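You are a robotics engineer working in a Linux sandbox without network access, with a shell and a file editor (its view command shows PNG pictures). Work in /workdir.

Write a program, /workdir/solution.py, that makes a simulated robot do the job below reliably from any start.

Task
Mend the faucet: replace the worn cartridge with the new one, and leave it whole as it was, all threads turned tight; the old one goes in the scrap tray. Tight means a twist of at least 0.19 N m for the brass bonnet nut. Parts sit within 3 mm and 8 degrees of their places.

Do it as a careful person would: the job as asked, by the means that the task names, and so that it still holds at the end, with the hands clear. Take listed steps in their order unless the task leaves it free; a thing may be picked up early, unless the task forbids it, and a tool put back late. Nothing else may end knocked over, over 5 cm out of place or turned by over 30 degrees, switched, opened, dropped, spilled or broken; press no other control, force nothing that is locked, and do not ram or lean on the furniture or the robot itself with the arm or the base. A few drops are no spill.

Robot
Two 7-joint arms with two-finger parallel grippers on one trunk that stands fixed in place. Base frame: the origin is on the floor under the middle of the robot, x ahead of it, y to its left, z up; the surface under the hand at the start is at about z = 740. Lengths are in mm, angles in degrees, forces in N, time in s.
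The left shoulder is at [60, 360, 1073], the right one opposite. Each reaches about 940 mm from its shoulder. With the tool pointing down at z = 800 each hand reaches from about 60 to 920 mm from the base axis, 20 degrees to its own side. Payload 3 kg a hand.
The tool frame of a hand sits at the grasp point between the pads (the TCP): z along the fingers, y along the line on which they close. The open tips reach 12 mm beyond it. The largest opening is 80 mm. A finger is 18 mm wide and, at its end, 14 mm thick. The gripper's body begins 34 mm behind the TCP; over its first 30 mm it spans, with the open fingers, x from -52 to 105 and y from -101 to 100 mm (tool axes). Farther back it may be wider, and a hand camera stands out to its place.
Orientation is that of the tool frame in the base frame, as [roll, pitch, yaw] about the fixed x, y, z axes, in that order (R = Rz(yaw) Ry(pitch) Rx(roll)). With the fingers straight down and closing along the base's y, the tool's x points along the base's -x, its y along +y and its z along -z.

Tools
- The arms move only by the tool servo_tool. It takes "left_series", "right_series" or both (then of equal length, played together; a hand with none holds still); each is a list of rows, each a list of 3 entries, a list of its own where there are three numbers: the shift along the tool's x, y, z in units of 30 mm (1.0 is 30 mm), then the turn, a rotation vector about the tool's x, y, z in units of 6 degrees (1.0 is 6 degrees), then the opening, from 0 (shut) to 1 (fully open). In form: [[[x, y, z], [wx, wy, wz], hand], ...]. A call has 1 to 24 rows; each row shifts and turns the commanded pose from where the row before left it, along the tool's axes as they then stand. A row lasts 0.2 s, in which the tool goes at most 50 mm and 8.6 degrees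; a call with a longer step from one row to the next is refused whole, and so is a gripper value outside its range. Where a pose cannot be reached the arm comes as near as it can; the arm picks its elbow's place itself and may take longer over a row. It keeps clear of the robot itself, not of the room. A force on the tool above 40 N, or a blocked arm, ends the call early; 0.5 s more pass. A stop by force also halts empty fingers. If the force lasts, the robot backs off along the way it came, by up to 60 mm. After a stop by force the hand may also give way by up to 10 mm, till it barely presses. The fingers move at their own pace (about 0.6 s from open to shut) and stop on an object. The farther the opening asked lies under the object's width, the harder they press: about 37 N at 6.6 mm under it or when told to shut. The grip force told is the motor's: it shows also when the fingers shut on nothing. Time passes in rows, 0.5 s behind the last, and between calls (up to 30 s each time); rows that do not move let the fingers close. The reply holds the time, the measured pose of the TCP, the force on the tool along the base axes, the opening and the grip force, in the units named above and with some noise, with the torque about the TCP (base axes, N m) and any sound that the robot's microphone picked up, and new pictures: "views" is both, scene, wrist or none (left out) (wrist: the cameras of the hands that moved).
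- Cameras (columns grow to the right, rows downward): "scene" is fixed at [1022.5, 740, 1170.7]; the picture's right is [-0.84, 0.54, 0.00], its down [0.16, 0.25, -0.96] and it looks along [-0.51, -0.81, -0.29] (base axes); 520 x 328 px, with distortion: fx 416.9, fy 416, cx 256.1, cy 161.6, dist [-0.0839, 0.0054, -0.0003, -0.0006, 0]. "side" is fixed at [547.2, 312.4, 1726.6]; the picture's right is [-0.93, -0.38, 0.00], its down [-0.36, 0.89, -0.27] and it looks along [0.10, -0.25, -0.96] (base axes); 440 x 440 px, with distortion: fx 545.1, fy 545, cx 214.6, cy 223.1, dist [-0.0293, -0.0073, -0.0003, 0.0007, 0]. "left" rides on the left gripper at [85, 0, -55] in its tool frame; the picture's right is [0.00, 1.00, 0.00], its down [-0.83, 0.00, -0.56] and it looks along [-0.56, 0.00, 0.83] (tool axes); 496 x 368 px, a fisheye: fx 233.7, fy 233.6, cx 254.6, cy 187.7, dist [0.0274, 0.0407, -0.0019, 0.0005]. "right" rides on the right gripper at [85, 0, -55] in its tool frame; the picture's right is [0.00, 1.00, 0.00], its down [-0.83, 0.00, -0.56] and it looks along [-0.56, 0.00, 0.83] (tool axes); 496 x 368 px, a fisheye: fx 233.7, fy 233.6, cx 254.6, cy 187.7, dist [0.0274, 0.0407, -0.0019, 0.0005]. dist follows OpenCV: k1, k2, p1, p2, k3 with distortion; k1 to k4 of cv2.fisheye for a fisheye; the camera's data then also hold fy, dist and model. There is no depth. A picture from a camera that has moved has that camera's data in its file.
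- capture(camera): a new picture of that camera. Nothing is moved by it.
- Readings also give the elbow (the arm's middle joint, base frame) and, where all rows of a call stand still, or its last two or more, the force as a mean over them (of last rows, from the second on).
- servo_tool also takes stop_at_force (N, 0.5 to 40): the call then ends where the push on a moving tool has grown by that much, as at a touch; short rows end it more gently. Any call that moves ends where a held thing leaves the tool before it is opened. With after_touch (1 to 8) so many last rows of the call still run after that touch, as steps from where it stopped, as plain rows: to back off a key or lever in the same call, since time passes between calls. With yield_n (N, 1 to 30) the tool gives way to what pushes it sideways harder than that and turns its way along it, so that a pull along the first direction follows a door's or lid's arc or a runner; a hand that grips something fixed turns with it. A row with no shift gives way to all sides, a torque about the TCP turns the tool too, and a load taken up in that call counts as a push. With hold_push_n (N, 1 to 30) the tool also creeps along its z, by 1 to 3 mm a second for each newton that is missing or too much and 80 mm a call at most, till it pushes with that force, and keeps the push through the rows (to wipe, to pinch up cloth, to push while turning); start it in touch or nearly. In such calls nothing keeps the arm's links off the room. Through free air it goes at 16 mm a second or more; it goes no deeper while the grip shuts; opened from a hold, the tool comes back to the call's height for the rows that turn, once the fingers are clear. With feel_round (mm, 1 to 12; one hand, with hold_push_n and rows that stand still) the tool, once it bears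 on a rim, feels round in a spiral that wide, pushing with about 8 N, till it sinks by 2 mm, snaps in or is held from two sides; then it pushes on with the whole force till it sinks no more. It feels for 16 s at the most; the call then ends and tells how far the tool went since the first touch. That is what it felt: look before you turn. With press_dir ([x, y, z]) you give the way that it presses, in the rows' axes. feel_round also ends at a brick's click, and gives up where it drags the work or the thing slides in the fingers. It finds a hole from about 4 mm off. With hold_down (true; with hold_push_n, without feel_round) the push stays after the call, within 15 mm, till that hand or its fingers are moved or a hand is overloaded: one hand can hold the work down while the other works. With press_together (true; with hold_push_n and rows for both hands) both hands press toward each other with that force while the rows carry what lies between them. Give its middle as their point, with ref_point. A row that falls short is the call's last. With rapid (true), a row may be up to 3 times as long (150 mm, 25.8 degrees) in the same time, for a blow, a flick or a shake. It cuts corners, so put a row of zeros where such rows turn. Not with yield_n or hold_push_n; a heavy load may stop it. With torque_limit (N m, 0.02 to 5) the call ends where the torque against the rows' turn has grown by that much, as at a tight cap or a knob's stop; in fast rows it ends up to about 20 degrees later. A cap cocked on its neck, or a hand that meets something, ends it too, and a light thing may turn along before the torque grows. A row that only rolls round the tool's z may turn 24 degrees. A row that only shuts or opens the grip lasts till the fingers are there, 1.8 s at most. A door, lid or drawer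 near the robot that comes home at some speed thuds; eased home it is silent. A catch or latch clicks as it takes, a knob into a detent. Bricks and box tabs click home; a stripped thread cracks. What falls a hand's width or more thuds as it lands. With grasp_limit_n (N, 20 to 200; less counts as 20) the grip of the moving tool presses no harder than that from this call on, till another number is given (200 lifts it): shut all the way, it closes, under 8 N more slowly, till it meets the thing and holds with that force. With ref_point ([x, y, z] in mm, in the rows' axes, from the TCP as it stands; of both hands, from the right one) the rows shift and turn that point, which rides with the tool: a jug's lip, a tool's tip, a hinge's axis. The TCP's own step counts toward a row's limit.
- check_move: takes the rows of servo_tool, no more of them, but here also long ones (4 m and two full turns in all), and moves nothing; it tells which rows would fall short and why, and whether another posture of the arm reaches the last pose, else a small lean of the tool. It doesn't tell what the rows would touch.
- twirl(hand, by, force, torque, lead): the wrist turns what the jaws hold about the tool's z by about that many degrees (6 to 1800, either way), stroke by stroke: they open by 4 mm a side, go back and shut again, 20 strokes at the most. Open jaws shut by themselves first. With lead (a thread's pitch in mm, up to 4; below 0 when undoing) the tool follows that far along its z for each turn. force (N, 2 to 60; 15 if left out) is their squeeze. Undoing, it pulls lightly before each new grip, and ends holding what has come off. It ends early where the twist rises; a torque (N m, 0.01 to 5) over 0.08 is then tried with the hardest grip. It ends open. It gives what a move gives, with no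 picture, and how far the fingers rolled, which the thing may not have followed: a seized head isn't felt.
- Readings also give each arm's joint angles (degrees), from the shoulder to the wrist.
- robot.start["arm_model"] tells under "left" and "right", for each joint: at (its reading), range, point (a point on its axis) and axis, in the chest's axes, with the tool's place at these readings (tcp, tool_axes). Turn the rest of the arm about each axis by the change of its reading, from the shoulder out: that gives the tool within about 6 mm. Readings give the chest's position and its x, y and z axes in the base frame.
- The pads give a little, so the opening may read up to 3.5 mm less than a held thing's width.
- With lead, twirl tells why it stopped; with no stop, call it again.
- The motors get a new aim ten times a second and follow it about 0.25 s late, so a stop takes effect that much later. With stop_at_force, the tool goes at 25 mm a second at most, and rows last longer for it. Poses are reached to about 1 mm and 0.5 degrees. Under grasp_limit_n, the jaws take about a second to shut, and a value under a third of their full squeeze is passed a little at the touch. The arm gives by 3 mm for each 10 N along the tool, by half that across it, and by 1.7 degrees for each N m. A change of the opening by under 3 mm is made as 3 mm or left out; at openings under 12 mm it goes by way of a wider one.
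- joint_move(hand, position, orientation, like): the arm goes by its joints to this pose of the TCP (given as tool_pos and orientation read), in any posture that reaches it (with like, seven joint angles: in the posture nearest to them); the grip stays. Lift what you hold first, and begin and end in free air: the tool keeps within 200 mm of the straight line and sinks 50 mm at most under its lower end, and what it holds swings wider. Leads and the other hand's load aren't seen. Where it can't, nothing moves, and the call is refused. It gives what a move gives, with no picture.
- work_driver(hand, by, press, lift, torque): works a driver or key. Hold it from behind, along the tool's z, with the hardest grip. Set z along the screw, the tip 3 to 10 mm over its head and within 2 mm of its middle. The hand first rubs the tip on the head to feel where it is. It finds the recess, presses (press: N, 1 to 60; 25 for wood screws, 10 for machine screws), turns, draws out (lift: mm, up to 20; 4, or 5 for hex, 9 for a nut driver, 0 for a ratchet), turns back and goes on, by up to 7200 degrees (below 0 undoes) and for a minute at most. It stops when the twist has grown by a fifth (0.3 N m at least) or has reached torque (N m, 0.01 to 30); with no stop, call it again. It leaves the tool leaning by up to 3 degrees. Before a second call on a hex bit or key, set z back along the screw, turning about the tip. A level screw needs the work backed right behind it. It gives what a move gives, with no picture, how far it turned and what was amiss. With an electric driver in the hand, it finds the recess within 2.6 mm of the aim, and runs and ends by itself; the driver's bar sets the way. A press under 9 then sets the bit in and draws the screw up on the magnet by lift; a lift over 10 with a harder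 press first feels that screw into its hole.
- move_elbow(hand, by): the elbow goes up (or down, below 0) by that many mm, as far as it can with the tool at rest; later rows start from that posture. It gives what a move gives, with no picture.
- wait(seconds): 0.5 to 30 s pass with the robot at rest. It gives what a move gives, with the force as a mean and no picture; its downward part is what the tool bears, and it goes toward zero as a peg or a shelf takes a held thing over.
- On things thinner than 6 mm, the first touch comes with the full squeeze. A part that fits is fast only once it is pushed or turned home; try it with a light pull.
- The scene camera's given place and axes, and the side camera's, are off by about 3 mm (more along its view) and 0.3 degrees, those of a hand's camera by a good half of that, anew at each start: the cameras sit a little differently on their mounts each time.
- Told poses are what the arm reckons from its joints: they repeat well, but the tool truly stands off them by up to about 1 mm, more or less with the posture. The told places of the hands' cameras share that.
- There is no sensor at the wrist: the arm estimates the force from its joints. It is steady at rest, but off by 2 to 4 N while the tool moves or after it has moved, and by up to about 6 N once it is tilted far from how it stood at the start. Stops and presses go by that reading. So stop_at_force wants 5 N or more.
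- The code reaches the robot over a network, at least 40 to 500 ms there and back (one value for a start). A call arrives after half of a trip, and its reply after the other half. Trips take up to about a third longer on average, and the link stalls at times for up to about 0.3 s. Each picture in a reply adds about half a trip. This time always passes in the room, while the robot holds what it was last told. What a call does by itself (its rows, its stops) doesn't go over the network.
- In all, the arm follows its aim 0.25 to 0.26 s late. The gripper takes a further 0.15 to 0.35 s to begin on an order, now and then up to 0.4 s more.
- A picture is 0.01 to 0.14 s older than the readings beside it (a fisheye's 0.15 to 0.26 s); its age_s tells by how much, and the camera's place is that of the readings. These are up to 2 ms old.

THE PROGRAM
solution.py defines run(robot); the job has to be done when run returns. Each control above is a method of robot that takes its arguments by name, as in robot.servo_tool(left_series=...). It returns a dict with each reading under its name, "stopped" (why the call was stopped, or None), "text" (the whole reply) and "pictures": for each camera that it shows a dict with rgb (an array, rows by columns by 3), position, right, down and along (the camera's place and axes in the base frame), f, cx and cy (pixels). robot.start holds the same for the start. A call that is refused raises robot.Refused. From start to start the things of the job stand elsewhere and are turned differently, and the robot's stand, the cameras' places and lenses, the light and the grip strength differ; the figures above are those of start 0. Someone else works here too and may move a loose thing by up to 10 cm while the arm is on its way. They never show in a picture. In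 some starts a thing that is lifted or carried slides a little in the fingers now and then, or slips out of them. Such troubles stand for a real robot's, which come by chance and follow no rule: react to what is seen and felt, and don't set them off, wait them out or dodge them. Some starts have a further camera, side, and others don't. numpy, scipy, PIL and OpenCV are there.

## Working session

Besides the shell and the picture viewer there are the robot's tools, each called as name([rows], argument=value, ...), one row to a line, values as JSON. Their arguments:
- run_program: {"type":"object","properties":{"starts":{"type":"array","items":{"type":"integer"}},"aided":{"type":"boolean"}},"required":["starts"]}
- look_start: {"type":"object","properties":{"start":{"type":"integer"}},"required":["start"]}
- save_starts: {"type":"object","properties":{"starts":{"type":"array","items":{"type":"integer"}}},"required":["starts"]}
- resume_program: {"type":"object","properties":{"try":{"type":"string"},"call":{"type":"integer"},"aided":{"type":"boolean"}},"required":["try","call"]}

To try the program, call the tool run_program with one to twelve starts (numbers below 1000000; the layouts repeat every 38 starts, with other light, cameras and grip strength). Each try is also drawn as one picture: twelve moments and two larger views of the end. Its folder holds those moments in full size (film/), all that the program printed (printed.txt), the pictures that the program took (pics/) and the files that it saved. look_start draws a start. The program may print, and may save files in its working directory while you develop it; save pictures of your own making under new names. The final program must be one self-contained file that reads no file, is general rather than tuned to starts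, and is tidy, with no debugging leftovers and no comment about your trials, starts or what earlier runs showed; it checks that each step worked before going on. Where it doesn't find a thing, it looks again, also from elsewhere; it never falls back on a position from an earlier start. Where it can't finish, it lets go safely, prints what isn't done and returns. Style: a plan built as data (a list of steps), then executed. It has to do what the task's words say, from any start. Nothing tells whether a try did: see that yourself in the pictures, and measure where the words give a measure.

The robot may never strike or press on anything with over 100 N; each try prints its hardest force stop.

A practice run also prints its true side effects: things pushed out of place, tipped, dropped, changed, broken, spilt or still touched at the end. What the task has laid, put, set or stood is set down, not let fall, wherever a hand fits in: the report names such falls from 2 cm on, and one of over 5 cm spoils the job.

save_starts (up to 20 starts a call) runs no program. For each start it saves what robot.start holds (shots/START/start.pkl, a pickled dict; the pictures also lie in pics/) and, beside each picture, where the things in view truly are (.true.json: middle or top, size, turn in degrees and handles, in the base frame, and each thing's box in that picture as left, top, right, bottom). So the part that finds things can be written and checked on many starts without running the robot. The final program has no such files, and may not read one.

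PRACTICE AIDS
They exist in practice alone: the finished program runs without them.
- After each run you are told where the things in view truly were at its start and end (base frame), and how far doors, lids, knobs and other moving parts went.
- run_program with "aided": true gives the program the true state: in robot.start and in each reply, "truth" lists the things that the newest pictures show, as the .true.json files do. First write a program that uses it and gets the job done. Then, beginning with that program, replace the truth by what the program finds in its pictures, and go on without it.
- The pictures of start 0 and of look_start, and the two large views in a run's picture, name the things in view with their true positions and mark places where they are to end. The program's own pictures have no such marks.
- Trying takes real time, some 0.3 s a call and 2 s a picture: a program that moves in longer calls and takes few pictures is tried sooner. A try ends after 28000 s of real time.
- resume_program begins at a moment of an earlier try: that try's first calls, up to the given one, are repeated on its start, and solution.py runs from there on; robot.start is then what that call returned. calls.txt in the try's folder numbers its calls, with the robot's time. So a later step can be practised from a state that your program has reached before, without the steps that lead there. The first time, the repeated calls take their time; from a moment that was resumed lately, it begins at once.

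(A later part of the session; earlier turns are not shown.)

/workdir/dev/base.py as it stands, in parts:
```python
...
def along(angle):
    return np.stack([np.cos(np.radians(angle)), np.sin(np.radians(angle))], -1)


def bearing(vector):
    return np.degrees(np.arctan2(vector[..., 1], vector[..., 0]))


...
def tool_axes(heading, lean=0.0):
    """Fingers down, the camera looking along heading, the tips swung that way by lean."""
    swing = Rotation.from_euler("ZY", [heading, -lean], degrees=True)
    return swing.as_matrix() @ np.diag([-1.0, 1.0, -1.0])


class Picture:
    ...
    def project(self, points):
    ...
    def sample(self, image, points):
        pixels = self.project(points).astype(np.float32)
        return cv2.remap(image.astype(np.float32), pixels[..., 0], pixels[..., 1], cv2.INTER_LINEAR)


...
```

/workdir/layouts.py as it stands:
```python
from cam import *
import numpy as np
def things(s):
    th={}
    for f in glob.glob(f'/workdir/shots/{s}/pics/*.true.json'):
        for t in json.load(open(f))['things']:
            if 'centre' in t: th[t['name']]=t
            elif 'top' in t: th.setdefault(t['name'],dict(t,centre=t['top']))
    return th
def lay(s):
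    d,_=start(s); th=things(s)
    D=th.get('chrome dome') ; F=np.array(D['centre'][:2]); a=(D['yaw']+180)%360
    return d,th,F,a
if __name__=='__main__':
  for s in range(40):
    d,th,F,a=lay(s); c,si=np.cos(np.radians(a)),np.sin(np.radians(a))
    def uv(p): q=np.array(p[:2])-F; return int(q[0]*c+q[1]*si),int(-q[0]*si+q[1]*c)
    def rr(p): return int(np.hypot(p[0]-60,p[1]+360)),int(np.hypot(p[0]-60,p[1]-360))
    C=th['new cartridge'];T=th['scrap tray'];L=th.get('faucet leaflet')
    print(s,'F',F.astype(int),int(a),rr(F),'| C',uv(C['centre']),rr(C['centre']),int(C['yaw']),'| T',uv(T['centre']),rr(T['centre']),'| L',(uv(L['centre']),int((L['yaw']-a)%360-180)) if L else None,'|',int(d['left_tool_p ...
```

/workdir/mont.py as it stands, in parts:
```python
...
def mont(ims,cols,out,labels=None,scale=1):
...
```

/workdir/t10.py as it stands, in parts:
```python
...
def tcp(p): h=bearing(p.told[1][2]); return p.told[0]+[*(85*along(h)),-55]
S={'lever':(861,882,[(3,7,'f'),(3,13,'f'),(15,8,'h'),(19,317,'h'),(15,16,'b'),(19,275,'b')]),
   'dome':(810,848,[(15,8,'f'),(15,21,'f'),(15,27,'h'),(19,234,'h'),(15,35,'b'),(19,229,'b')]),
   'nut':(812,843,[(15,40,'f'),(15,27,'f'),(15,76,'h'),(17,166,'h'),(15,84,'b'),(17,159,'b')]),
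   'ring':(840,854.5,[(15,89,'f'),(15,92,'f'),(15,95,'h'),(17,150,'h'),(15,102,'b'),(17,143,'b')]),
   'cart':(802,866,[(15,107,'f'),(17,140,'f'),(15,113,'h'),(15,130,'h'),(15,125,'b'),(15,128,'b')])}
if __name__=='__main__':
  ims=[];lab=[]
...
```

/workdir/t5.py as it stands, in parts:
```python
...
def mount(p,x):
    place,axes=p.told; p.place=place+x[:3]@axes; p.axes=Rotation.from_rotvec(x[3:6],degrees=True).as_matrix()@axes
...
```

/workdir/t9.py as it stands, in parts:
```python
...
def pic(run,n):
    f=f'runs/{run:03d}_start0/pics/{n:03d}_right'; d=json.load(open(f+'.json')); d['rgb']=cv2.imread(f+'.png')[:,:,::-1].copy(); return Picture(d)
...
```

View /workdir/view/a.png

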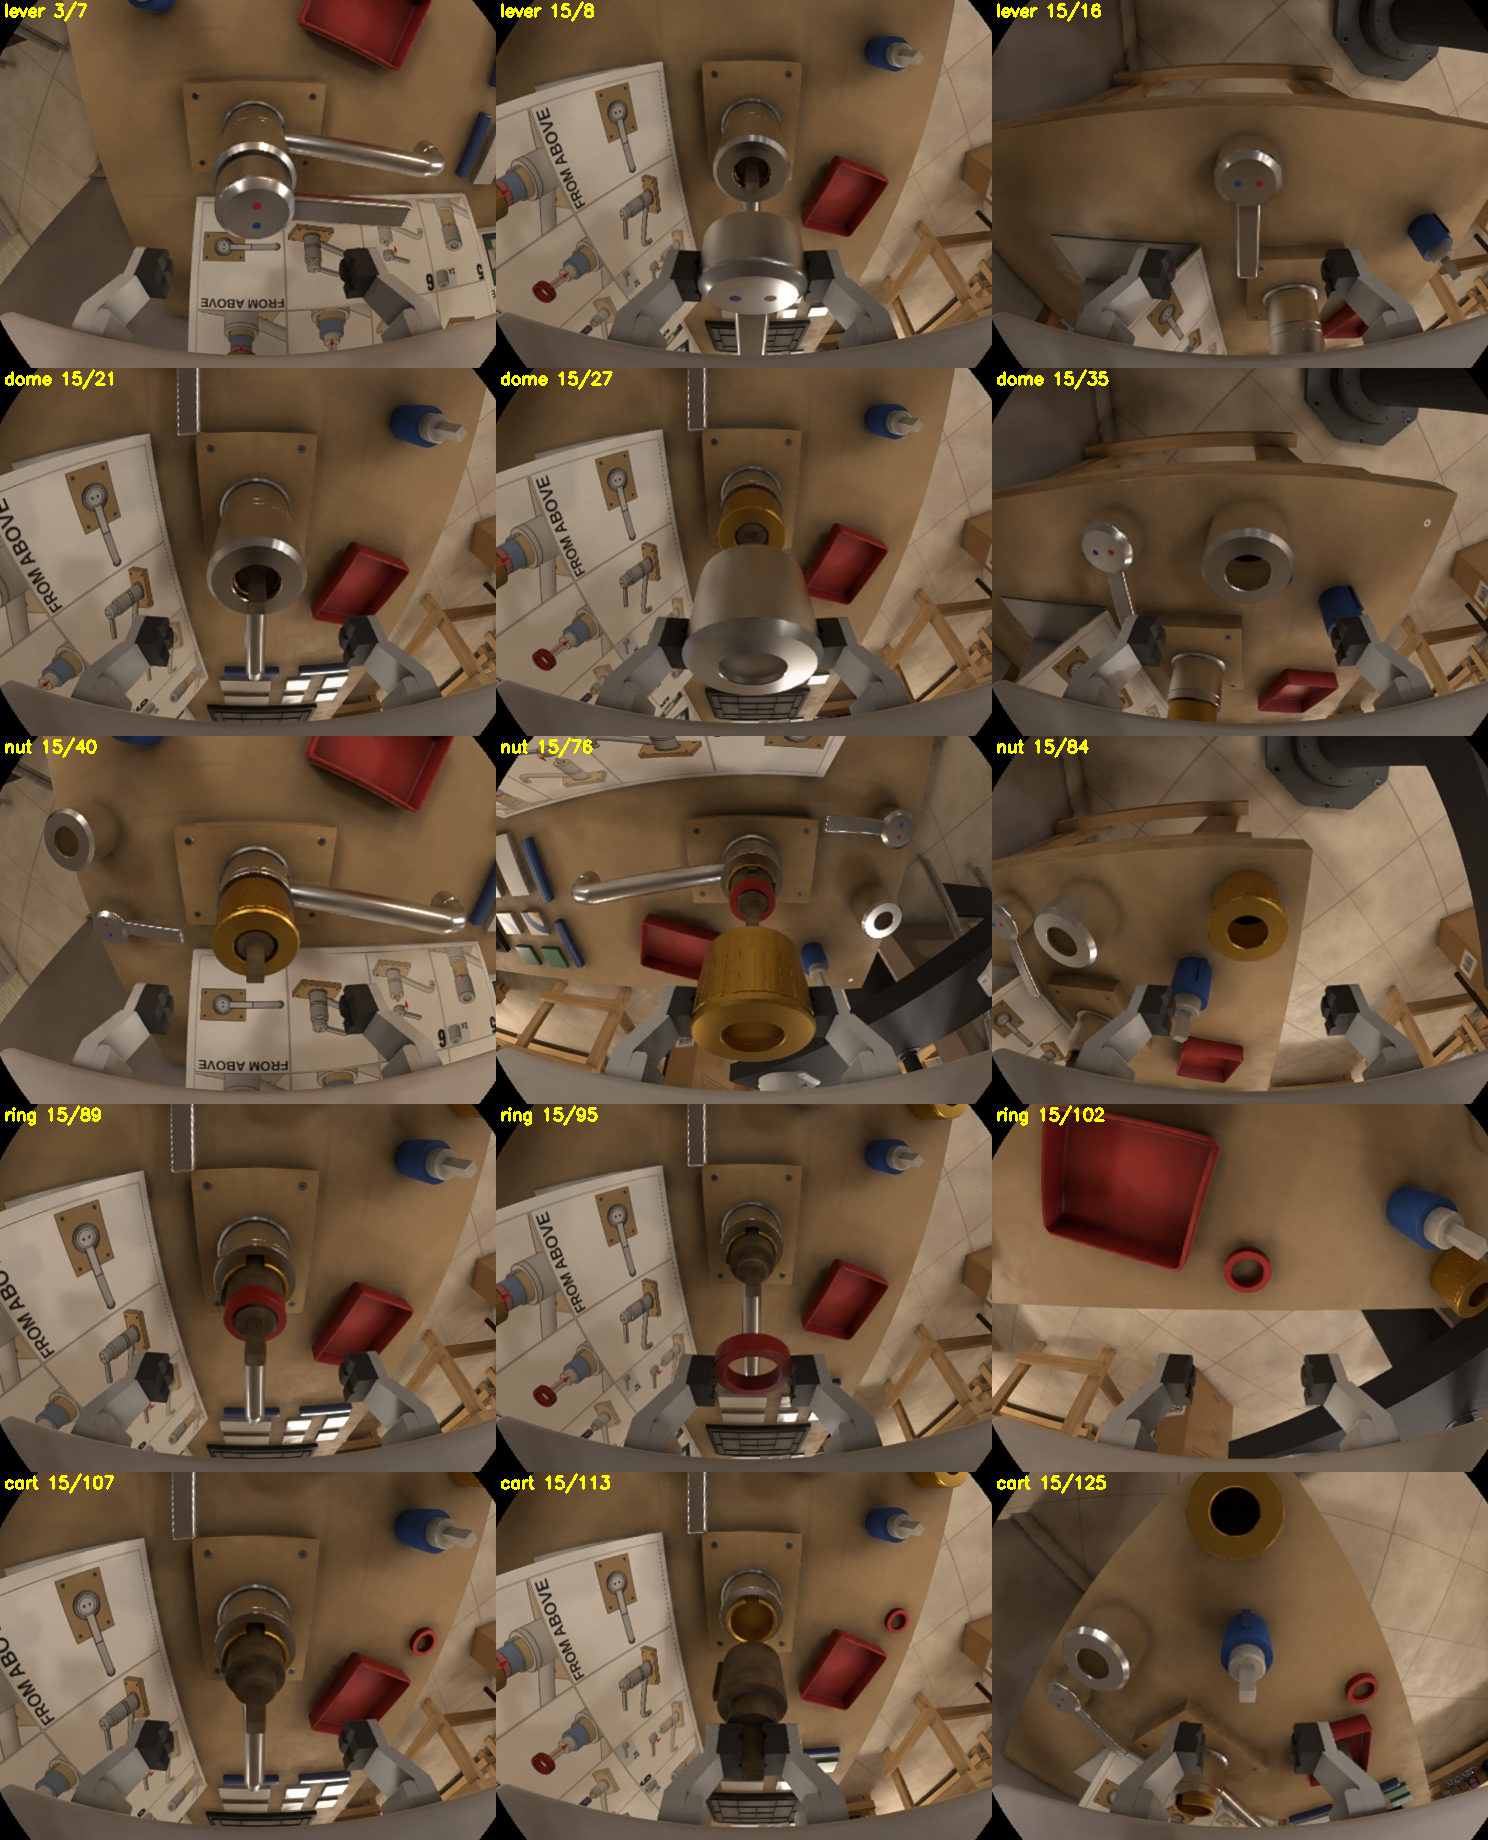

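```bash
cd /workdir; cat > t11.py <<'E'
from t10 import *
ims=[]
for run,n in ((15,107),(15,113),(15,27)):
    p=pic(run,n); mount(p,X); T=tcp(p); h=bearing(p.told[1][2]); R=tool_axes(h)
    y,z=np.meshgrid(np.arange(-100,100,.25),np.arange(20,-45,-.25))
    P=np.dstack([0*y+9,y,z])@R.T+T
    im=p.sample(p.rgb,P)[:,:,::-1].astype(np.uint8).copy()
    for yy in range(-100,100,10): cv2.line(im,(int((yy+100)*4),0),(int((yy+100)*4),260),(0,255,255) if yy%50==0 else (90,90,90),1)
    for zz in (12,0,-10,-20,-34): cv2.line(im,(0,int((20-zz)*4)),(800,int((20-zz)*4)),(0,255,0),1)
    ims.append(im)
mont(ims,1,'view/a.png',None,1.5)
E
python t11.py; python layouts.py | head -38
```

```text
0 F [619 -60] 45 (634, 699) | C (-92, 140) (516, 551) 97 | T (103, 128) (712, 598) | L ((137, -188), 1) | 1040 1094
1 F [ 780 -105] 90 (763, 857) | C (22, 105) (674, 757) 163 | T (165, 46) (794, 737) | L None | 1075 1045
2 F [654  46] 45 (719, 671) | C (-127, -78) (616, 723) -120 | T (102, 81) (811, 636) | L None | 1063 1122
3 F [619  11] 45 (670, 659) | C (-103, -72) (590, 716) -143 | T (155, 83) (814, 636) | L ((50, -292), -9) | 1047 1078
4 F [ 780 -105] 90 (763, 857) | C (161, 42) (795, 743) 92 | T (26, 145) (640, 722) | L None | 1073 1108
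5 F [619 -60] 45 (634, 699) | C (-84, 173) (523, 519) 56 | T (158, 98) (770, 646) | L ((103, -311), 11) | 1077 1092
6 F [619 -60] 45 (634, 699) | C (-56, 145) (552, 548) 50 | T (74, 158) (682, 561) | L ((99, -249), 15) | 1059 1120
7 F [ 495 -530] 0 (467, 990) | C (-103, 44) (355, 908) -120 | T (73, 126) (509, 917) | L None | 1127 1133
8 F [ 689 -131] 45 (669, 797) | C (-175, -9) (521, 805) -135 | T (21, 113) (650, 688) | L None | 1057 1038
9 F [619 -60] 45 (634, 699) | C (-48, 105) (564, 588) -27 | T (197, 59) (814, 698) | L None | 1063 1090
10 F [654 -95] 45 (650, 748) | C (-107, 48) (532, 693) 86 | T (183, -8) (827, 801) | L None | 1140 1073
11 F [495 -80] 0 (517, 618) | C (-29, 115) (566, 520) 142 | T (192, 28) (698, 750) | L ((170, -205), -1) | 1143 1040
12 F [ 689 -131] 45 (669, 797) | C (-21, 108) (610, 687) 156 | T (135, 120) (760, 711) | L None | 1066 1133
13 F [ 689 -131] 45 (669, 797) | C (32, -77) (733, 879) 99 | T (211, 88) (840, 768) | L None | 1099 1098
14 F [619 -60] 45 (634, 699) | C (-3, 78) (612, 621) -37 | T (116, 129) (726, 602) | L ((83, -199), 9) | 1092 1122
15 F [ 689 -131] 45 (669, 797) | C (0, -121) (729, 918) -51 | T (210, 60) (847, 793) | L None | 1122 1055
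16 F [583 -25] 45 (621, 649) | C (-118, 13) (503, 628) 22 | T (-108, 124) (497, 517) | L ((155, -302), -14) | 1042 1064
17 F [780  -5] 90 (802, 807) | C (-105, 90) (677, 786) -105 | T (95, 116) (753, 661) | L None | 1065 1106
18 F [689  11] 45 (730, 719) | C (-159, 151) (548, 541) 62 | T (177, 160) (884, 650) | L None | 1058 1144
19 F [619  11] 45 (670, 659) | C (183, -24) (855, 744) 154 | T (143, 99) (801, 615) | L ((62, -256), 6) | 1071 1068
20 F [ 780 -105] 90 (763, 857) | C (116, 30) (783, 773) 42 | T (121, 142) (690, 672) | L None | 1088 1144
21 F [ 689 -131] 45 (669, 797) | C (-152, 79) (497, 714) -38 | T (85, 119) (711, 696) | L None | 1045 1074
22 F [583 -25] 45 (621, 649) | C (-106, 74) (503, 567) 11 | T (183, 115) (790, 596) | L None | 1102 1045
23 F [619  11] 45 (670, 659) | C (-79, 115) (578, 530) -24 | T (129, 154) (787, 560) | L ((103, -222), 6) | 1120 1049
24 F [619  11] 45 (670, 659) | C (-62, -74) (629, 721) 8 | T (74, 126) (731, 561) | L None | 1120 1088
25 F [583 -25] 45 (621, 649) | C (37, 133) (644, 526) 173 | T (154, 49) (765, 643) | L ((77, -262), -5) | 1086 1092
26 F [619  11] 45 (670, 659) | C (-89, -82) (607, 727) 94 | T (162, 72) (822, 649) | L None | 1099 1116
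27 F [689 -60] 45 (696, 756) | C (-142, -92) (608, 834) 28 | T (51, 115) (718, 657) | L None | 1088 1128
28 F [689 -60] 45 (696, 756) | C (-127, 64) (555, 677) 48 | T (205, 68) (878, 760) | L None | 1108 1066
29 F [654 -95] 45 (650, 748) | C (15, 161) (627, 591) 151 | T (144, 86) (766, 698) | L ((97, -254), -15) | 1135 1108
30 F [619 -60] 45 (634, 699) | C (-92, 9) (543, 683) 130 | T (125, 73) (741, 658) | L ((54, -208), 3) | 1113 1059
31 F [654 -95] 45 (650, 748) | C (137, 96) (757, 686) 124 | T (210, 6) (848, 797) | L None | 1039 1044
32 F [654 -95] 45 (650, 748) | C (-134, -11) (532, 753) -175 | T (110, 132) (724, 643) | L None | 1050 1127
33 F [619 -60] 45 (634, 699) | C (156, 94) (768, 650) -134 | T (24, 157) (632, 548) | L None | 1146 1046
34 F [ 689 -131] 45 (669, 797) | C (-83, 140) (542, 652) 21 | T (144, 145) (763, 690) | L None | 1084 1056
35 F [ 689 -131] 45 (669, 797) | C (-55, 86) (585, 706) 14 | T (138, 120) (762, 712) | L None | 1114 1073
36 F [654 -95] 45 (650, 748) | C (-97, -36) (576, 778) 151 | T (17, 132) (633, 620) | L ((104, -253), -16) | 1043 1046
37 F [619 -60] 45 (634, 699) | C (-38, 77) (578, 617) -64 | T (104, 110) (715, 616) | L None | 1117 1057
```

View /workdir/view/a.png

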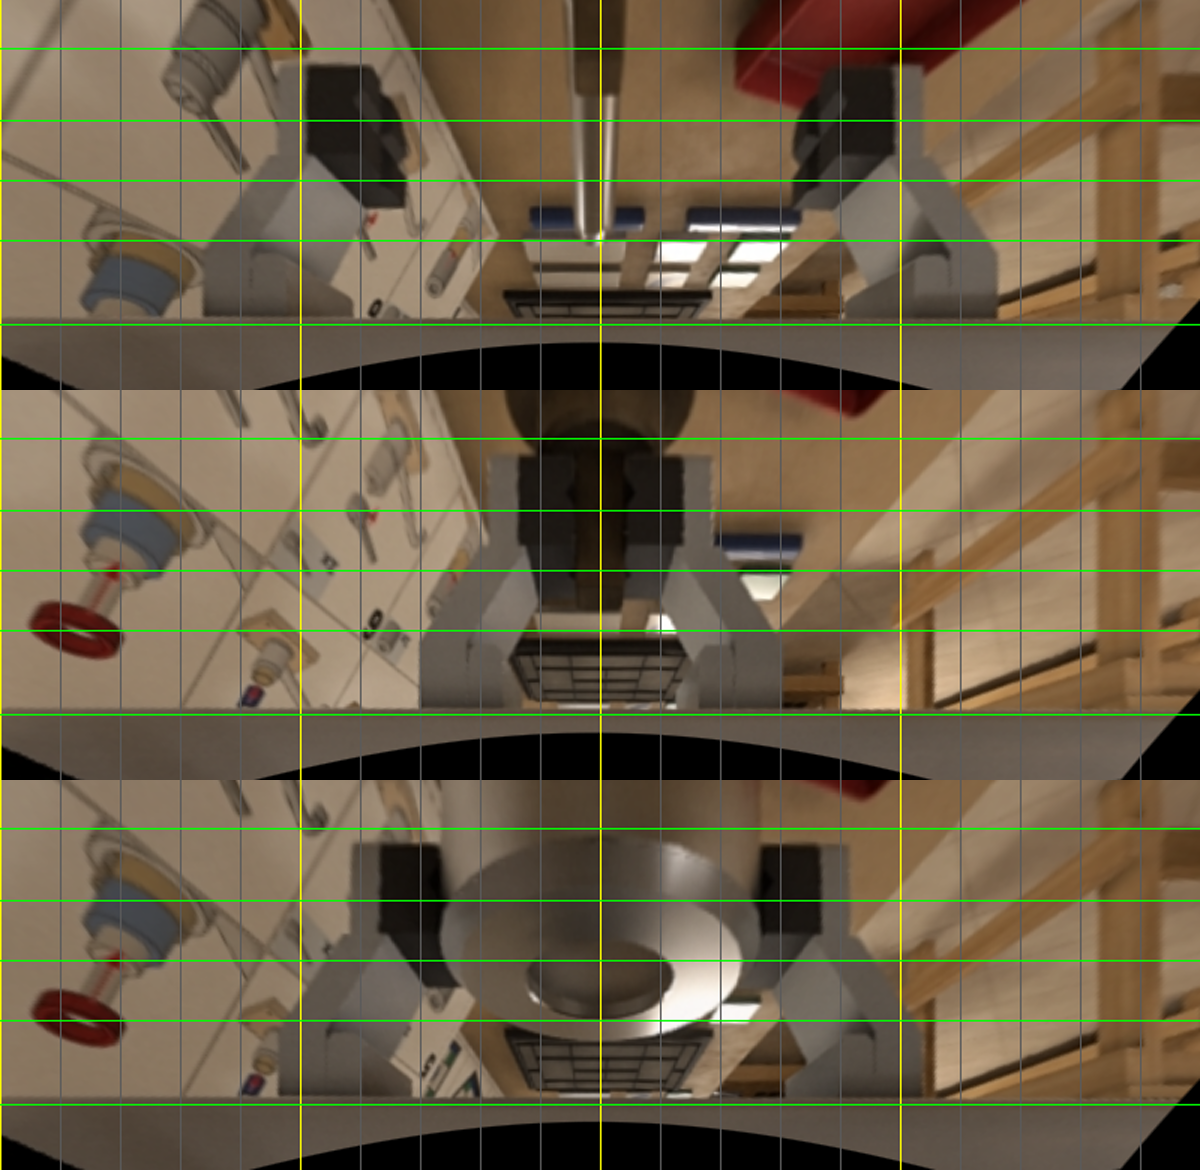

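```bash
cd /workdir; cat > t12.py <<'E'
from t10 import *
from scipy.optimize import minimize
import time
def edge_field(rgb):
    image=cv2.GaussianBlur(rgb.astype(np.float32),(0,0),0.7)
    level=cv2.GaussianBlur(image.mean(2),(0,0),3)[...,None]+25
    slope=(cv2.Sobel(image,-1,1,0)+1j*cv2.Sobel(image,-1,0,1))/8/level
    field=(slope**2).sum(2)
    field/=cv2.dilate(np.abs(field),np.ones((3,3)))+0.025**2
    return np.dstack([field.real,field.imag]).astype(np.float32)
ALL,NEAR,FAR=(0,180),(0,65),(60,180)
SH={'lever':([(18,28,ALL),(22.5,24,ALL),(22.5,0,NEAR)],[(22.5,1,12)]),
 'dome':([(13.5,48,ALL),(25,48,ALL),(28,44.5,ALL),(28,0,NEAR)],[(28,1,28)]),
 'nut':([(12.5,40,ALL),(24.3,40,ALL),(25,0,NEAR)],[(25,1,22)]),
 'ring':([(12,9,ALL),(17,9,ALL),(17,0,NEAR),(12,0,(110,180))],[]),
 'cart':([(17.6,0,NEAR),(17.6,39,(0,120)),(12,49,(0,120)),(12,39,NEAR)],[(17.6,1,38),(12,40,48)])}
def outline(shape,eye):
    toward,distance=bearing(eye),np.hypot(*eye[:2]); P=[];T=[]
    for r,z,(a,b) in shape[0]:
        ang=np.arange(a+3,b,6.); ang=toward+np.r_[ang,-ang]
        P.append(np.c_[r*along(ang),0*ang+z]); T.append(np.c_[along(ang+90),0*ang])
    for r,lo,hi in shape[1]:
        for s in (-1,1):
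            z=np.arange(lo,hi,2.); xy=r*along(toward+s*np.degrees(np.arccos(min(r/distance,1))))
            P.append(np.c_[np.tile(xy,(len(z),1)),z]); T.append(np.tile([0,0,1.],(len(z),1)))
    return np.concatenate(P),np.concatenate(T)
def match(p,P,T):
    a=p.project(P); t=(p.project(P+0.1*T)-a)@[1,1j]; t=-(t/np.abs(t))**2; a=a.astype(np.float32)
    f=cv2.remap(p.edges,a[...,0],a[...,1],cv2.INTER_CUBIC)
    return (f[...,0]*t.real+f[...,1]*t.imag)
def fit(p,shape,c,inhand):
    P,T=outline(shape,p.place-c); h=bearing(p.told[1][2]); ax=np.r_[along(h+90),0]; fw=np.r_[along(h),0]; piv=tcp(p)
    def posed(x):
        x=np.atleast_2d(x); R=Rotation.from_rotvec(-x[:,3:4]*ax,degrees=True).as_matrix()
        return (P+c-piv)@R.transpose(0,2,1)+(piv+x[:,:1]*fw+x[:,1:2]*ax+x[:,2:3]*[0,0,1])[:,None],T@R.transpose(0,2,1)
    sc=lambda x:match(p,*posed(x)).mean(1)
    if inhand: G=np.stack(np.meshgrid(np.arange(-5,5.1,.7),[0],np.arange(-4,4.1,.7),np.arange(-8,8.1,1)),-1).reshape(-1,4); free=[0,1,2,3]
    else: G=np.stack(np.meshgrid(np.arange(-12,12.1,.7),np.arange(-12,12.1,.7),[0],[0]),-1).reshape(-1,4); free=[0,1]
    s=sc(G); best=None
    for i in np.argsort(-s)[:3]:
        def f(y): x=G[i].copy(); x[free]=y; return -sc(x)[0]
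        y=G[i,free]; r=minimize(f,y,method='Nelder-Mead',options=dict(initial_simplex=y+np.r_[np.zeros((1,len(y))),0.5*np.eye(len(y))],xatol=0.02,fatol=1e-3))
        if best is None or r.fun<best[0]: x=G[i].copy(); x[free]=r.x; best=r.fun,x
    return -best[0],best[1],posed(best[1])
if __name__=='__main__':
  ims=[];lab=[]
  for name,(seat,g,L) in S.items():
    for run,n,k in L:
        p=pic(run,n); mount(p,X); T=tcp(p); p.edges=edge_field(p.rgb); t=time.time()
        c={'f':np.r_[F1,seat],'h':T-[0,0,g-seat],'b':np.r_[T[:2],740]}[k]
        s,x,(P,Tn)=fit(p,SH[name],c,k=='h'); print(name,n,k,round(s,2),x,round(time.time()-t,2))
        uv=p.project(P[0]); m=match(p,P,Tn)[0]; lo=uv.min(0); hi=uv.max(0); cc=(lo+hi)/2; z=300/(hi-lo).max()/1.25
        im=cv2.warpAffine(p.rgb[:,:,::-1],np.float32([[z,0,150-z*cc[0]],[0,z,150-z*cc[1]]]),(300,300),flags=cv2.INTER_CUBIC); im=np.clip(im*1.4,0,255).astype(np.uint8)
        for q,mm in zip((uv-cc)*z+150,m): cv2.circle(im,tuple(np.round(q).astype(int)),1,(0,255,0) if mm>0.4 else (255,0,255),-1)
        ims.append(im); lab.append(f'{name}{n}{k} {s:.2f}')
  mont(ims,6,'view/a.png',lab)
E
python t12.py
```

```text
lever 7 f 0.49 [-0.71  1.04  0.    0.  ] 0.05
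lever 13 f 0.52 [0.32 0.23 0.   0.  ] 0.04
lever 8 h 0.46 [ 0.66  0.15 -0.26 -3.96] 0.12
lever 317 h 0.48 [-1.31  0.21  0.21 -0.27] 0.09
lever 16 b 0.5 [-2.04  0.27  0.    0.  ] 0.03
lever 275 b 0.49 [-1.47  0.43  0.    0.  ] 0.03
dome 8 f 0.55 [ 0.05 -0.04  0.    0.  ] 0.05
dome 21 f 0.61 [-0.23 -0.1   0.    0.  ] 0.05
dome 27 h 0.57 [-0.58 -0.11 -0.16  0.49] 0.14
dome 234 h 0.58 [0.06 0.05 0.12 0.58] 0.12
dome 35 b 0.6 [0.49 0.04 0.   0.  ] 0.05
dome 229 b 0.55 [-0.34  0.07  0.    0.  ] 0.05
nut 40 f 0.63 [1.19 0.15 0.   0.  ] 0.03
nut 27 f 0.47 [0.24 0.19 0.   0.  ] 0.04
nut 76 h 0.65 [ 0.08  0.05 -0.34 -0.44] 0.09
nut 166 h 0.67 [ 1.12 -0.02 -1.18 -0.25] 0.09
nut 84 b 0.67 [-0.6   0.01  0.    0.  ] 0.04
nut 159 b 0.68 [-0.05  0.63  0.    0.  ] 0.04
ring 89 f 0.52 [-0.7  -0.29  0.    0.  ] 0.03
ring 92 f 0.41 [-0.39 -0.2   0.    0.  ] 0.03
ring 95 h 0.59 [ 1.94  0.11 -2.5   4.31] 0.09
ring 150 h 0.63 [ 2.39  0.13 -2.91  3.39] 0.09
ring 102 b 0.84 [-2.04 -0.18  0.    0.  ] 0.04
ring 143 b 0.84 [-0.51 -1.57  0.    0.  ] 0.04
cart 107 f 0.39 [-0.15 -0.44  0.    0.  ] 0.04
cart 140 f 0.61 [ 0.02 -0.75  0.    0.  ] 0.04
cart 113 h 0.51 [ 1.77 -0.03 -2.44  0.14] 0.09
cart 130 h 0.54 [ 4.09  0.02 -3.62  0.19] 0.09
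cart 125 b 0.64 [ 2.09 -0.72  0.    0.  ] 0.04
cart 128 b 0.42 [ 1.71 -0.04  0.    0.  ] 0.04
```

View /workdir/view/a.png

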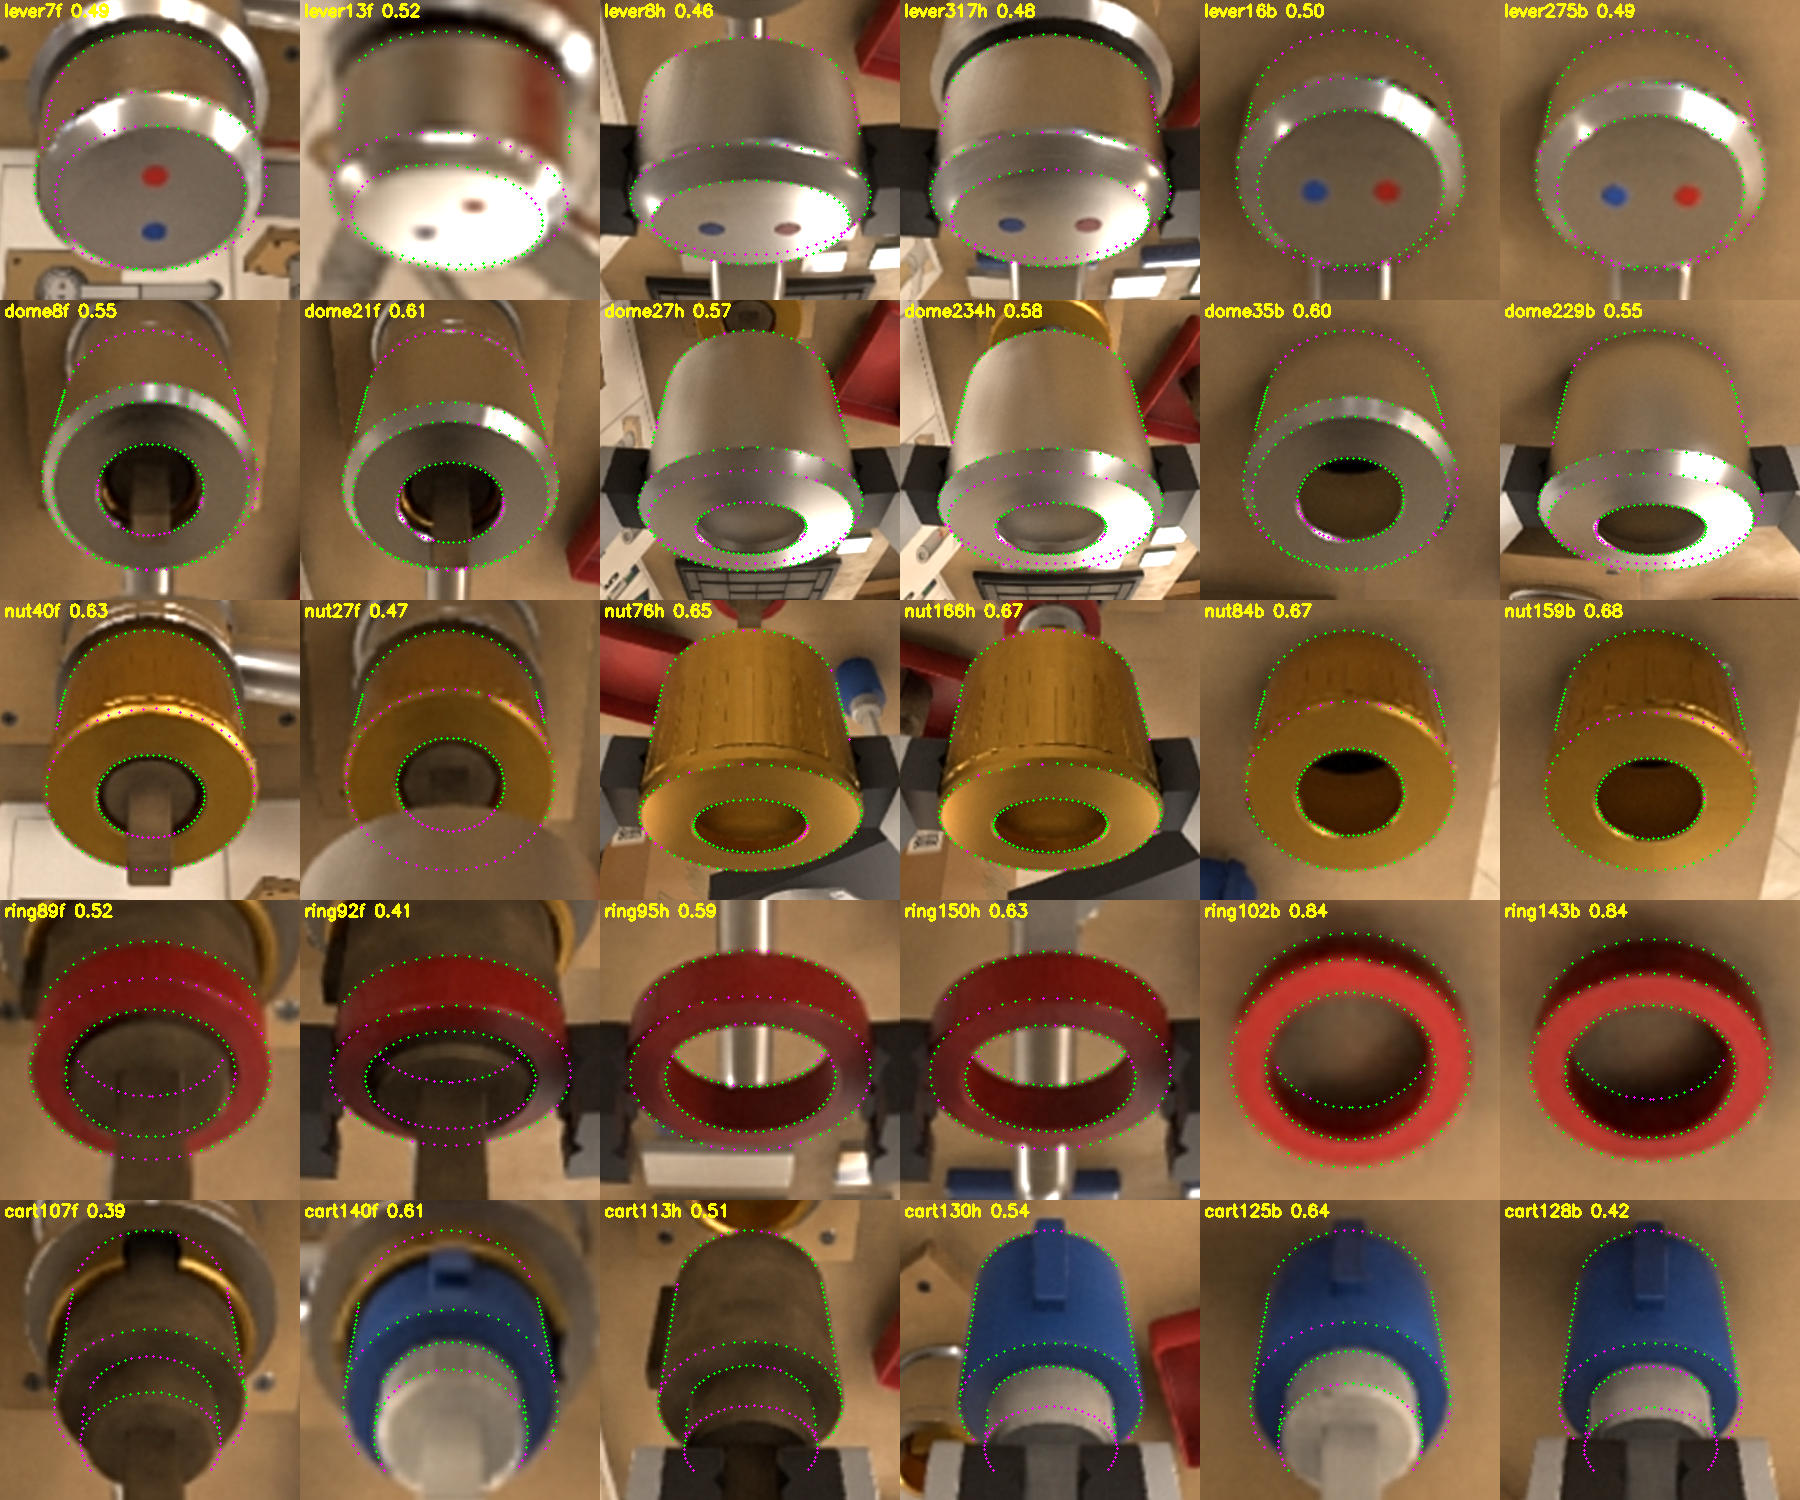

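```bash
cd /workdir; cat > t13.py <<'E'
from t12 import *
import copy
MK={'lever':(lambda d:([(d[0],d[1],ALL),(d[2],d[3],ALL),(d[4],d[5],NEAR)],[(d[4],1,12)]),[18,28,22.5,24,22.5,0]),
 'dome':(lambda d:([(d[0],d[1],ALL),(d[2],d[1],ALL),(d[3],d[4],ALL),(d[3],d[5],NEAR)],[(d[3],1,28)]),[13.5,48,25,28,44.5,0]),
 'nut':(lambda d:([(d[0],d[1],ALL),(d[2],d[1],ALL),(d[3],d[4],NEAR)],[(d[3],1,22)]),[12.5,40,24.3,25,0]),
 'ring':(lambda d:([(d[0],d[1],ALL),(d[2],d[1],ALL),(d[2],d[3],NEAR),(d[0],d[3],(115,180))],[]),[12,9,17,0]),
 'cart':(lambda d:([(d[0],d[1],NEAR),(d[0],d[2],(0,110)),(d[3],d[4],(0,90)),(d[3],d[2],NEAR)],[(d[0],1,38),(d[3],40,48)]),[17.6,0,39,12,49])}
from scipy.optimize import least_squares
def offsets(p,P,T):
    a=p.project(P); t=(p.project(P+0.1*T)-a)@[1,1j]; t/=np.abs(t); n=t*1j; s=np.arange(-2,2.01,.1)
    q=(a@[1,1j])[:,None]+n[:,None]*s; f=cv2.remap(p.edges,q.real.astype(np.float32),q.imag.astype(np.float32),cv2.INTER_CUBIC)
    m=f[...,0]*(n*n).real[:,None]+f[...,1]*(n*n).imag[:,None]; i=m.argmax(1); ok=(m.max(1)>0.45)&(i>0)&(i<len(s)-1)
    return q[np.arange(len(i)),i],n,ok
for name,(seat,g,L) in S.items():
    mk,d=MK[name]; d=np.array(d,float); V=[]
    for run,n,k in L:
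        if name=='lever' and k!='b': continue
        p=pic(run,n); mount(p,X); T=tcp(p); p.edges=edge_field(p.rgb)
        c={'f':np.r_[F1,seat],'h':T-[0,0,g-seat],'b':np.r_[T[:2],740]}[k]
        s,x,_=fit(p,mk(d),c,k=='h'); V.append([p,c,k,x])
    def posed(p,c,d,x):
        P,T=outline(mk(d),p.place-c); h=bearing(p.told[1][2]); ax=np.r_[along(h+90),0]; fw=np.r_[along(h),0]; piv=tcp(p); R=Rotation.from_rotvec(-x[3]*ax,degrees=True).as_matrix()
        return (P+c-piv)@R.T+piv+x[0]*fw+x[1]*ax+[0,0,x[2]],T@R.T
    z=np.r_[d,np.concatenate([v[3] for v in V])]; nd=len(d)
    for it in range(5):
        O=[offsets(v[0],*posed(v[0],v[1],z[:nd],z[nd+4*i:nd+4*i+4])) for i,v in enumerate(V)]
        def res(z):
            out=[]
            for i,(v,(q,n,ok)) in enumerate(zip(V,O)):
                x=z[nd+4*i:nd+4*i+4]; a=v[0].project(posed(v[0],v[1],z[:nd],x)[0])@[1,1j]
                out+= [((a-q)*n.conj()).real[ok]/0.3, x[2:]/([0.1,1] if v[2]=='h' else [0.03,0.05])]
            return np.concatenate(out)
        r=least_squares(res,z,loss='cauchy'); z=r.x
    print(name,z[:nd],np.median(np.abs(r.fun)).round(2)); print('   ',*[v[2]+str(z[nd+4*i:nd+4*i+4]) for i,v in enumerate(V)])
E
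python t13.py
```

```text
lever [17.54 29.39 22.11 25.61 22.64  4.34] 0.61
    b[-3.15  0.28 -0.    0.01] b[-2.65  0.5   0.   -0.  ]
dome [13.34 47.94 24.71 28.   44.53  0.15] 0.7
    f[ 0.05 -0.04 -0.01 -0.01] f[-0.7 -0.1 -0.   0.6] h[-0.87 -0.06  0.08  0.67] h[-0.22  0.06  0.34  0.73] b[0.07 0.01 0.01 0.4 ] b[-0.27  0.12 -0.01  0.56]
nut [11.94 45.29 22.64 23.65  5.81] 0.78
    f[-2.99  0.13  0.02 -0.05] f[-2.73  0.09  0.   -0.01] h[-4.08 -0.09 -3.24  0.38] h[-3.19 -0.09 -3.97  0.49] b[-3.71 -0.15 -0.01 -0.22] b[-4.34  0.37 -0.01  0.01]
ring [11.8   9.62 16.79  1.37] 0.66
    f[-1.43 -0.27  0.01  0.01] f[-1.87 -0.13 -0.   -0.01] h[-1.05  0.31 -0.79  2.35] h[-0.36  0.23 -1.44  2.02] b[-2.52 -0.16 -0.   -0.  ] b[-1.15 -1.55 -0.   -0.01]
cart [17.41  0.29 35.91 11.87 46.46] 0.71
    f[ 3.53 -0.33 -0.   -3.13] f[ 1.14 -0.73  0.    0.01] h[ 1.23 -0.08  1.7  -1.76] h[ 4.07 -0.01  0.01 -2.05] b[ 4.95 -0.7  -0.   -1.44] b[ 4.35 -0.08  0.   -2.33]
```

```bash
cd /workdir; sed -i "s|x\[2:\]/(\[0.1,1\] if v\[2\]=='h' else \[0.03,0.05\])\]|np.repeat(x/{'h':[1,1,0.1,1],'f':[.2,.3,.03,.05],'b':[50,50,.03,.05]}[v[2]]/4,16)]|" t13.py; python t13.py
```

```text
lever [17.52 29.47 22.08 25.7  22.63  4.49] 0.3
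    b[-3.21  0.28 -0.    0.01] b[-2.72  0.49  0.   -0.  ]
dome [13.42 47.95 24.78 28.01 44.48  0.22] 0.61
    f[ 0.09 -0.02 -0.01 -0.01] f[-0.26 -0.09  0.    0.05] h[-0.81 -0.06  0.04  0.55] h[-0.13  0.06  0.25  0.6 ] b[0.44 0.01 0.01 0.04] b[-0.27  0.13 -0.02  0.26]
nut [12.5  40.46 23.7  24.84 -0.7 ] 0.63
    f[ 0.9   0.18  0.02 -0.01] f[ 0.34  0.16 -0.    0.06] h[-0.43 -0.04 -0.35  0.38] h[ 0.48 -0.06 -1.1   0.52] b[-0.29 -0.07 -0.01 -0.03] b[-0.17  0.43  0.02  0.01]
ring [11.96  8.21 17.   -0.12] 0.35
    f[-0.2  -0.26  0.01  0.  ] f[-0.05 -0.02  0.02  0.03] h[-0.15  0.33 -0.04  2.17] h[ 0.01  0.25 -0.21  1.4 ] b[-1.69 -0.15 -0.01 -0.01] b[-0.04 -1.55 -0.   -0.01]
cart [17.23  0.94 37.95 11.74 48.7 ] 0.37
    f[-0.11 -0.41 -0.   -0.01] f[ 0.02 -0.72  0.    0.01] h[ 0.32 -0.04  0.08 -0.59] h[ 1.47 -0.07 -0.01  0.07] b[ 1.94 -0.72 -0.   -0.01] b[ 1.62 -0.11 -0.   -0.02]
```

```bash
cd /workdir; cat runs/020_start1/solution.py; python - <<'E'
from dev.data import *
for s in (0,3,5,11,14,19,30,36):
    d,th,F,a=lay(s); print(s,th.get('faucet leaflet'))
d,th,F,a=lay(0); print(d['arm_model']['right']['range'], d.keys())
E
cat runs/020_start1/printed.txt | tail -20; head -c 1500 runs/020_start1/calls.txt
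```

```text
import sys,pickle; sys.path.insert(0,'/workdir/dev')
from base import *
def run(robot):
    arms=[Arm(robot,s) for s in ('right','left')]
    T,_=rough_tray([Picture(p) for p in robot.start['pictures'].values()])
    D=[t for t in robot.start['truth'] if t['name']=='chrome dome'][0]; F=np.array(D['centre'][:2])
    arms.sort(key=lambda a:max(np.linalg.norm(F-a.shoulder[:2])+60,np.linalg.norm(T[:2]-a.shoulder[:2])))
    a,b=arms; log=[]
    def show(a,tag): print(tag,a.side,'cmd',a.pos.round(2),round(a.heading,1),'err',(a.reading('tool_pos')-a.pos).round(2),round(a.measured_heading()-a.heading,2),a.reading('orientation'),a.reading('joint angles'),a.reading('wrist_force'),a.reply['stopped'],a.reply['time_s'])
    def look(tag):
        d=robot.capture(camera=a.side); log.append(dict(tag=tag,data=d['pictures'][a.side],tool=(a.reading('tool_pos'),a.measured_axes()),truth=d.get('truth'),side=a.side)); show(a,tag)
    b.move([b.pos[0],b.pos[1],max(b.pos[2],1100)]); b.move([b.shoulder[0]+340,b.shoulder[1],1120]); show(b,'idle')
    a.move([a.pos[0],a.pos[1],max(a.pos[2],HIGH_Z)])
    for k in (-120,0,120):
        h=a.mid_heading(T)+k*-a.sign
        P=a.within_reach(np.append(T[:2]-35*along(h),HIGH_Z),25)
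        a.move(P,h,0,rest=2); look('survey')
    P=a.within_reach(np.append(F,HIGH_Z)); a.move(P)
    for k,z in ((130,990),(45,935),(-40,935),(-125,935),(0,935),(90,990)):
        h=a.mid_heading(F)+k*-a.sign
        a.move(a.within_reach(np.append(F,z),4),h,rest=2); look('close')
    pickle.dump(log,open('log.pkl','wb'))
0 {'name': 'faucet leaflet', 'centre': [849.0, -96.0, 873.0], 'size': [420.0, 193.0, 265.0], 'yaw': -134.0, 'tilt': 0, 'foot_top_z': [740.0, 1005.0], 'box': [-16, 188, 227, 362]}
3 {'name': 'faucet leaflet', 'centre': [861.0, -160.0, 873.0], 'size': [420.0, 193.0, 265.0], 'yaw': -144.0, 'tilt': 0, 'foot_top_z': [740.0, 1005.0], 'box': [-35, 123, 165, 348]}
5 {'name': 'faucet leaflet', 'centre': [912.0, -207.0, 873.0], 'size': [420.0, 193.0, 265.0], 'yaw': -124.0, 'tilt': 0, 'foot_top_z': [740.0, 1005.0], 'box': [-19, 192, 193, 351]}
11 {'name': 'faucet leaflet', 'centre': [665.0, -285.0, 873.0], 'size': [420.0, 193.0, 265.0], 'yaw': 179.0, 'tilt': 0, 'foot_top_z': [740.0, 1005.0], 'box': [-34, -16, 127, 273]}
14 {'name': 'faucet leaflet', 'centre': [819.0, -142.0, 873.0], 'size': [420.0, 193.0, 265.0], 'yaw': -126.0, 'tilt': 0, 'foot_top_z': [740.0, 1005.0], 'box': [-33, 82, 216, 343]}
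19 {'name': 'faucet leaflet', 'centre': [845.0, -126.0, 873.0], 'size': [420.0, 193.0, 265.0], 'yaw': -129.0, 'tilt': 0, 'foot_top_z': [740.0, 1005.0], 'box': [-36, 143, 207, 349]}
30 {'name': 'faucet leaflet', 'centre': [805.0, -169.0, 873.0], 'size': [420.0, 193.0, 265.0], 'yaw': -132.0, 'tilt': 0, 'foot_top_z': [740.0, 1005.0], 'box': [-7, 127, 228, 342]}
36 {'name': 'faucet leaflet', 'centre': [907.0, -200.0, 873.0], 'size': [420.0, 193.0, 265.0], 'yaw': -151.0, 'tilt': 0, 'foot_top_z': [740.0, 1005.0], 'box': [-36, 145, 204, 349]}
[[-164.0, 164.0], [-99.0, 99.0], [-164.0, 164.0], [6.0, 174.0], [-164.0, 164.0], [-33.0, 179.0], [-209.0, 119.0]] dict_keys(['stopped', 'text', 'time_s', 'left_tool_pos', 'left_orientation', 'left_wrist_force', 'left_torque', 'left_finger_gap', 'left_grip_force', 'left_joint angles', 'left_elbow', 'right_tool_pos', 'right_orientation', 'right_wrist_force', 'right_torque', 'right_finger_gap', 'right_grip_force', 'right_joint angles', 'right_elbow', 'chest position', 'chest axes', 'pictures', 'arm_model'])
idle left cmd [ 400.1  360.  1120. ] 0.0 err [ 0.2 -0.5  0.2] -0.0 [-179.8    0.2 -180. ] [  8.3 -40.2  -7.  148.   -4.6  71.8   4.3] [ 0.  -1.  -0.9] None 3.1
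survey right cmd [ 683.83   65.75 1050.  ] -43.1 err [-1.33  0.25 -0.2 ] 0.14 [-1.798e+02  1.000e-01  1.370e+02] [29.6 42.8  8.2 58.5 -5.8 79.3 79.7] [-0.9  0.3 -0.4] None 7.2
survey right cmd [ 713.99   17.8  1050.  ] 76.9 err [-0.69  0.3   0.1 ] 0.24 [ 179.8    0.  -102.9] [ 16.2  44.7  24.2  58.2 -16.8  80.3 -40.3] [-0.7  0.7 -0.6] None 11.8
survey right cmd [ 705.85   31.55 1050.  ] 196.9 err [-1.05  0.05  0.1 ] 0.14 [ 1.8e+02 -1.0e-01  1.7e+01] [   9.3   48.2   39.9   58.2  -28.9   82.2 -154.3] [ 0.2 -0.7  0.1] None 16.3
close right cmd [ 780. -105.  990.] 194.5 err [-0.6  0.2 -0.5] 0.1 [179.9   0.   14.6] [  -2.4   52.2   39.    60.4  -30.8   76.7 -162.8] [ 0.1 -0.9  0. ] None 19.9
close right cmd [ 780. -105.  935.] 109.5 err [-0.5  1.1 -0.5] -0.0 [-179.8    0.   -70.5] [  4.1  50.9  24.9  65.2 -20.7  67.7 -81. ] [-0.4 -0.5 -0.1] None 23.6
close right cmd [ 780. -105.  935.] 24.5 err [-0.7  0.8  0. ] -0.01 [ 1.798e+02 -1.000e-01 -1.555e+02] [ 11.4  49.1  13.   65.1 -10.4  67.   -0.4] [ 0.1 -0.9  0.1] None 27.4
close right cmd [ 780. -105.  935.] -60.5 err [-0.6  0.7 -0.7] 0.19 [179.9  -0.2 119.7] [20.3 48.3 -1.3 65.6  1.3 66.  79.3] [ 0.7 -0.6 -0.9] None 31.2
close right cmd [ 780. -105.  935.] 64.5 err [-0.6  0.5  0.2] -0.1 [ 179.9    0.  -115.6] [  8.3  49.9  18.1  64.9 -14.8  67.5 -38.4] [-1.6 -0.1  0.2] None 36.0
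close right cmd [ 780. -105.  990.] 154.5 err [-0.7  0.   0.1] 0.2 [-179.8    0.   -25.3] [   1.    49.9   31.9   61.   -24.5   75.  -125.2] [-0.8 -0.7 -1.2] None 39.9
1 0.9 s servo_tool
2 3.1 s servo_tool
3 4.1 s servo_tool
4 7.2 s servo_tool
5 7.5 s capture
6 11.8 s servo_tool
7 12.0 s capture
8 16.3 s servo_tool
9 16.6 s capture
10 18.3 s servo_tool
11 19.9 s servo_tool
12 20.1 s capture
13 23.6 s servo_tool
14 24.0 s capture
15 27.4 s servo_tool
16 27.7 s capture
17 31.2 s servo_tool
18 31.4 s capture
19 36.0 s servo_tool
20 36.2 s capture
21 39.9 s servo_tool
22 40.2 s capture
```

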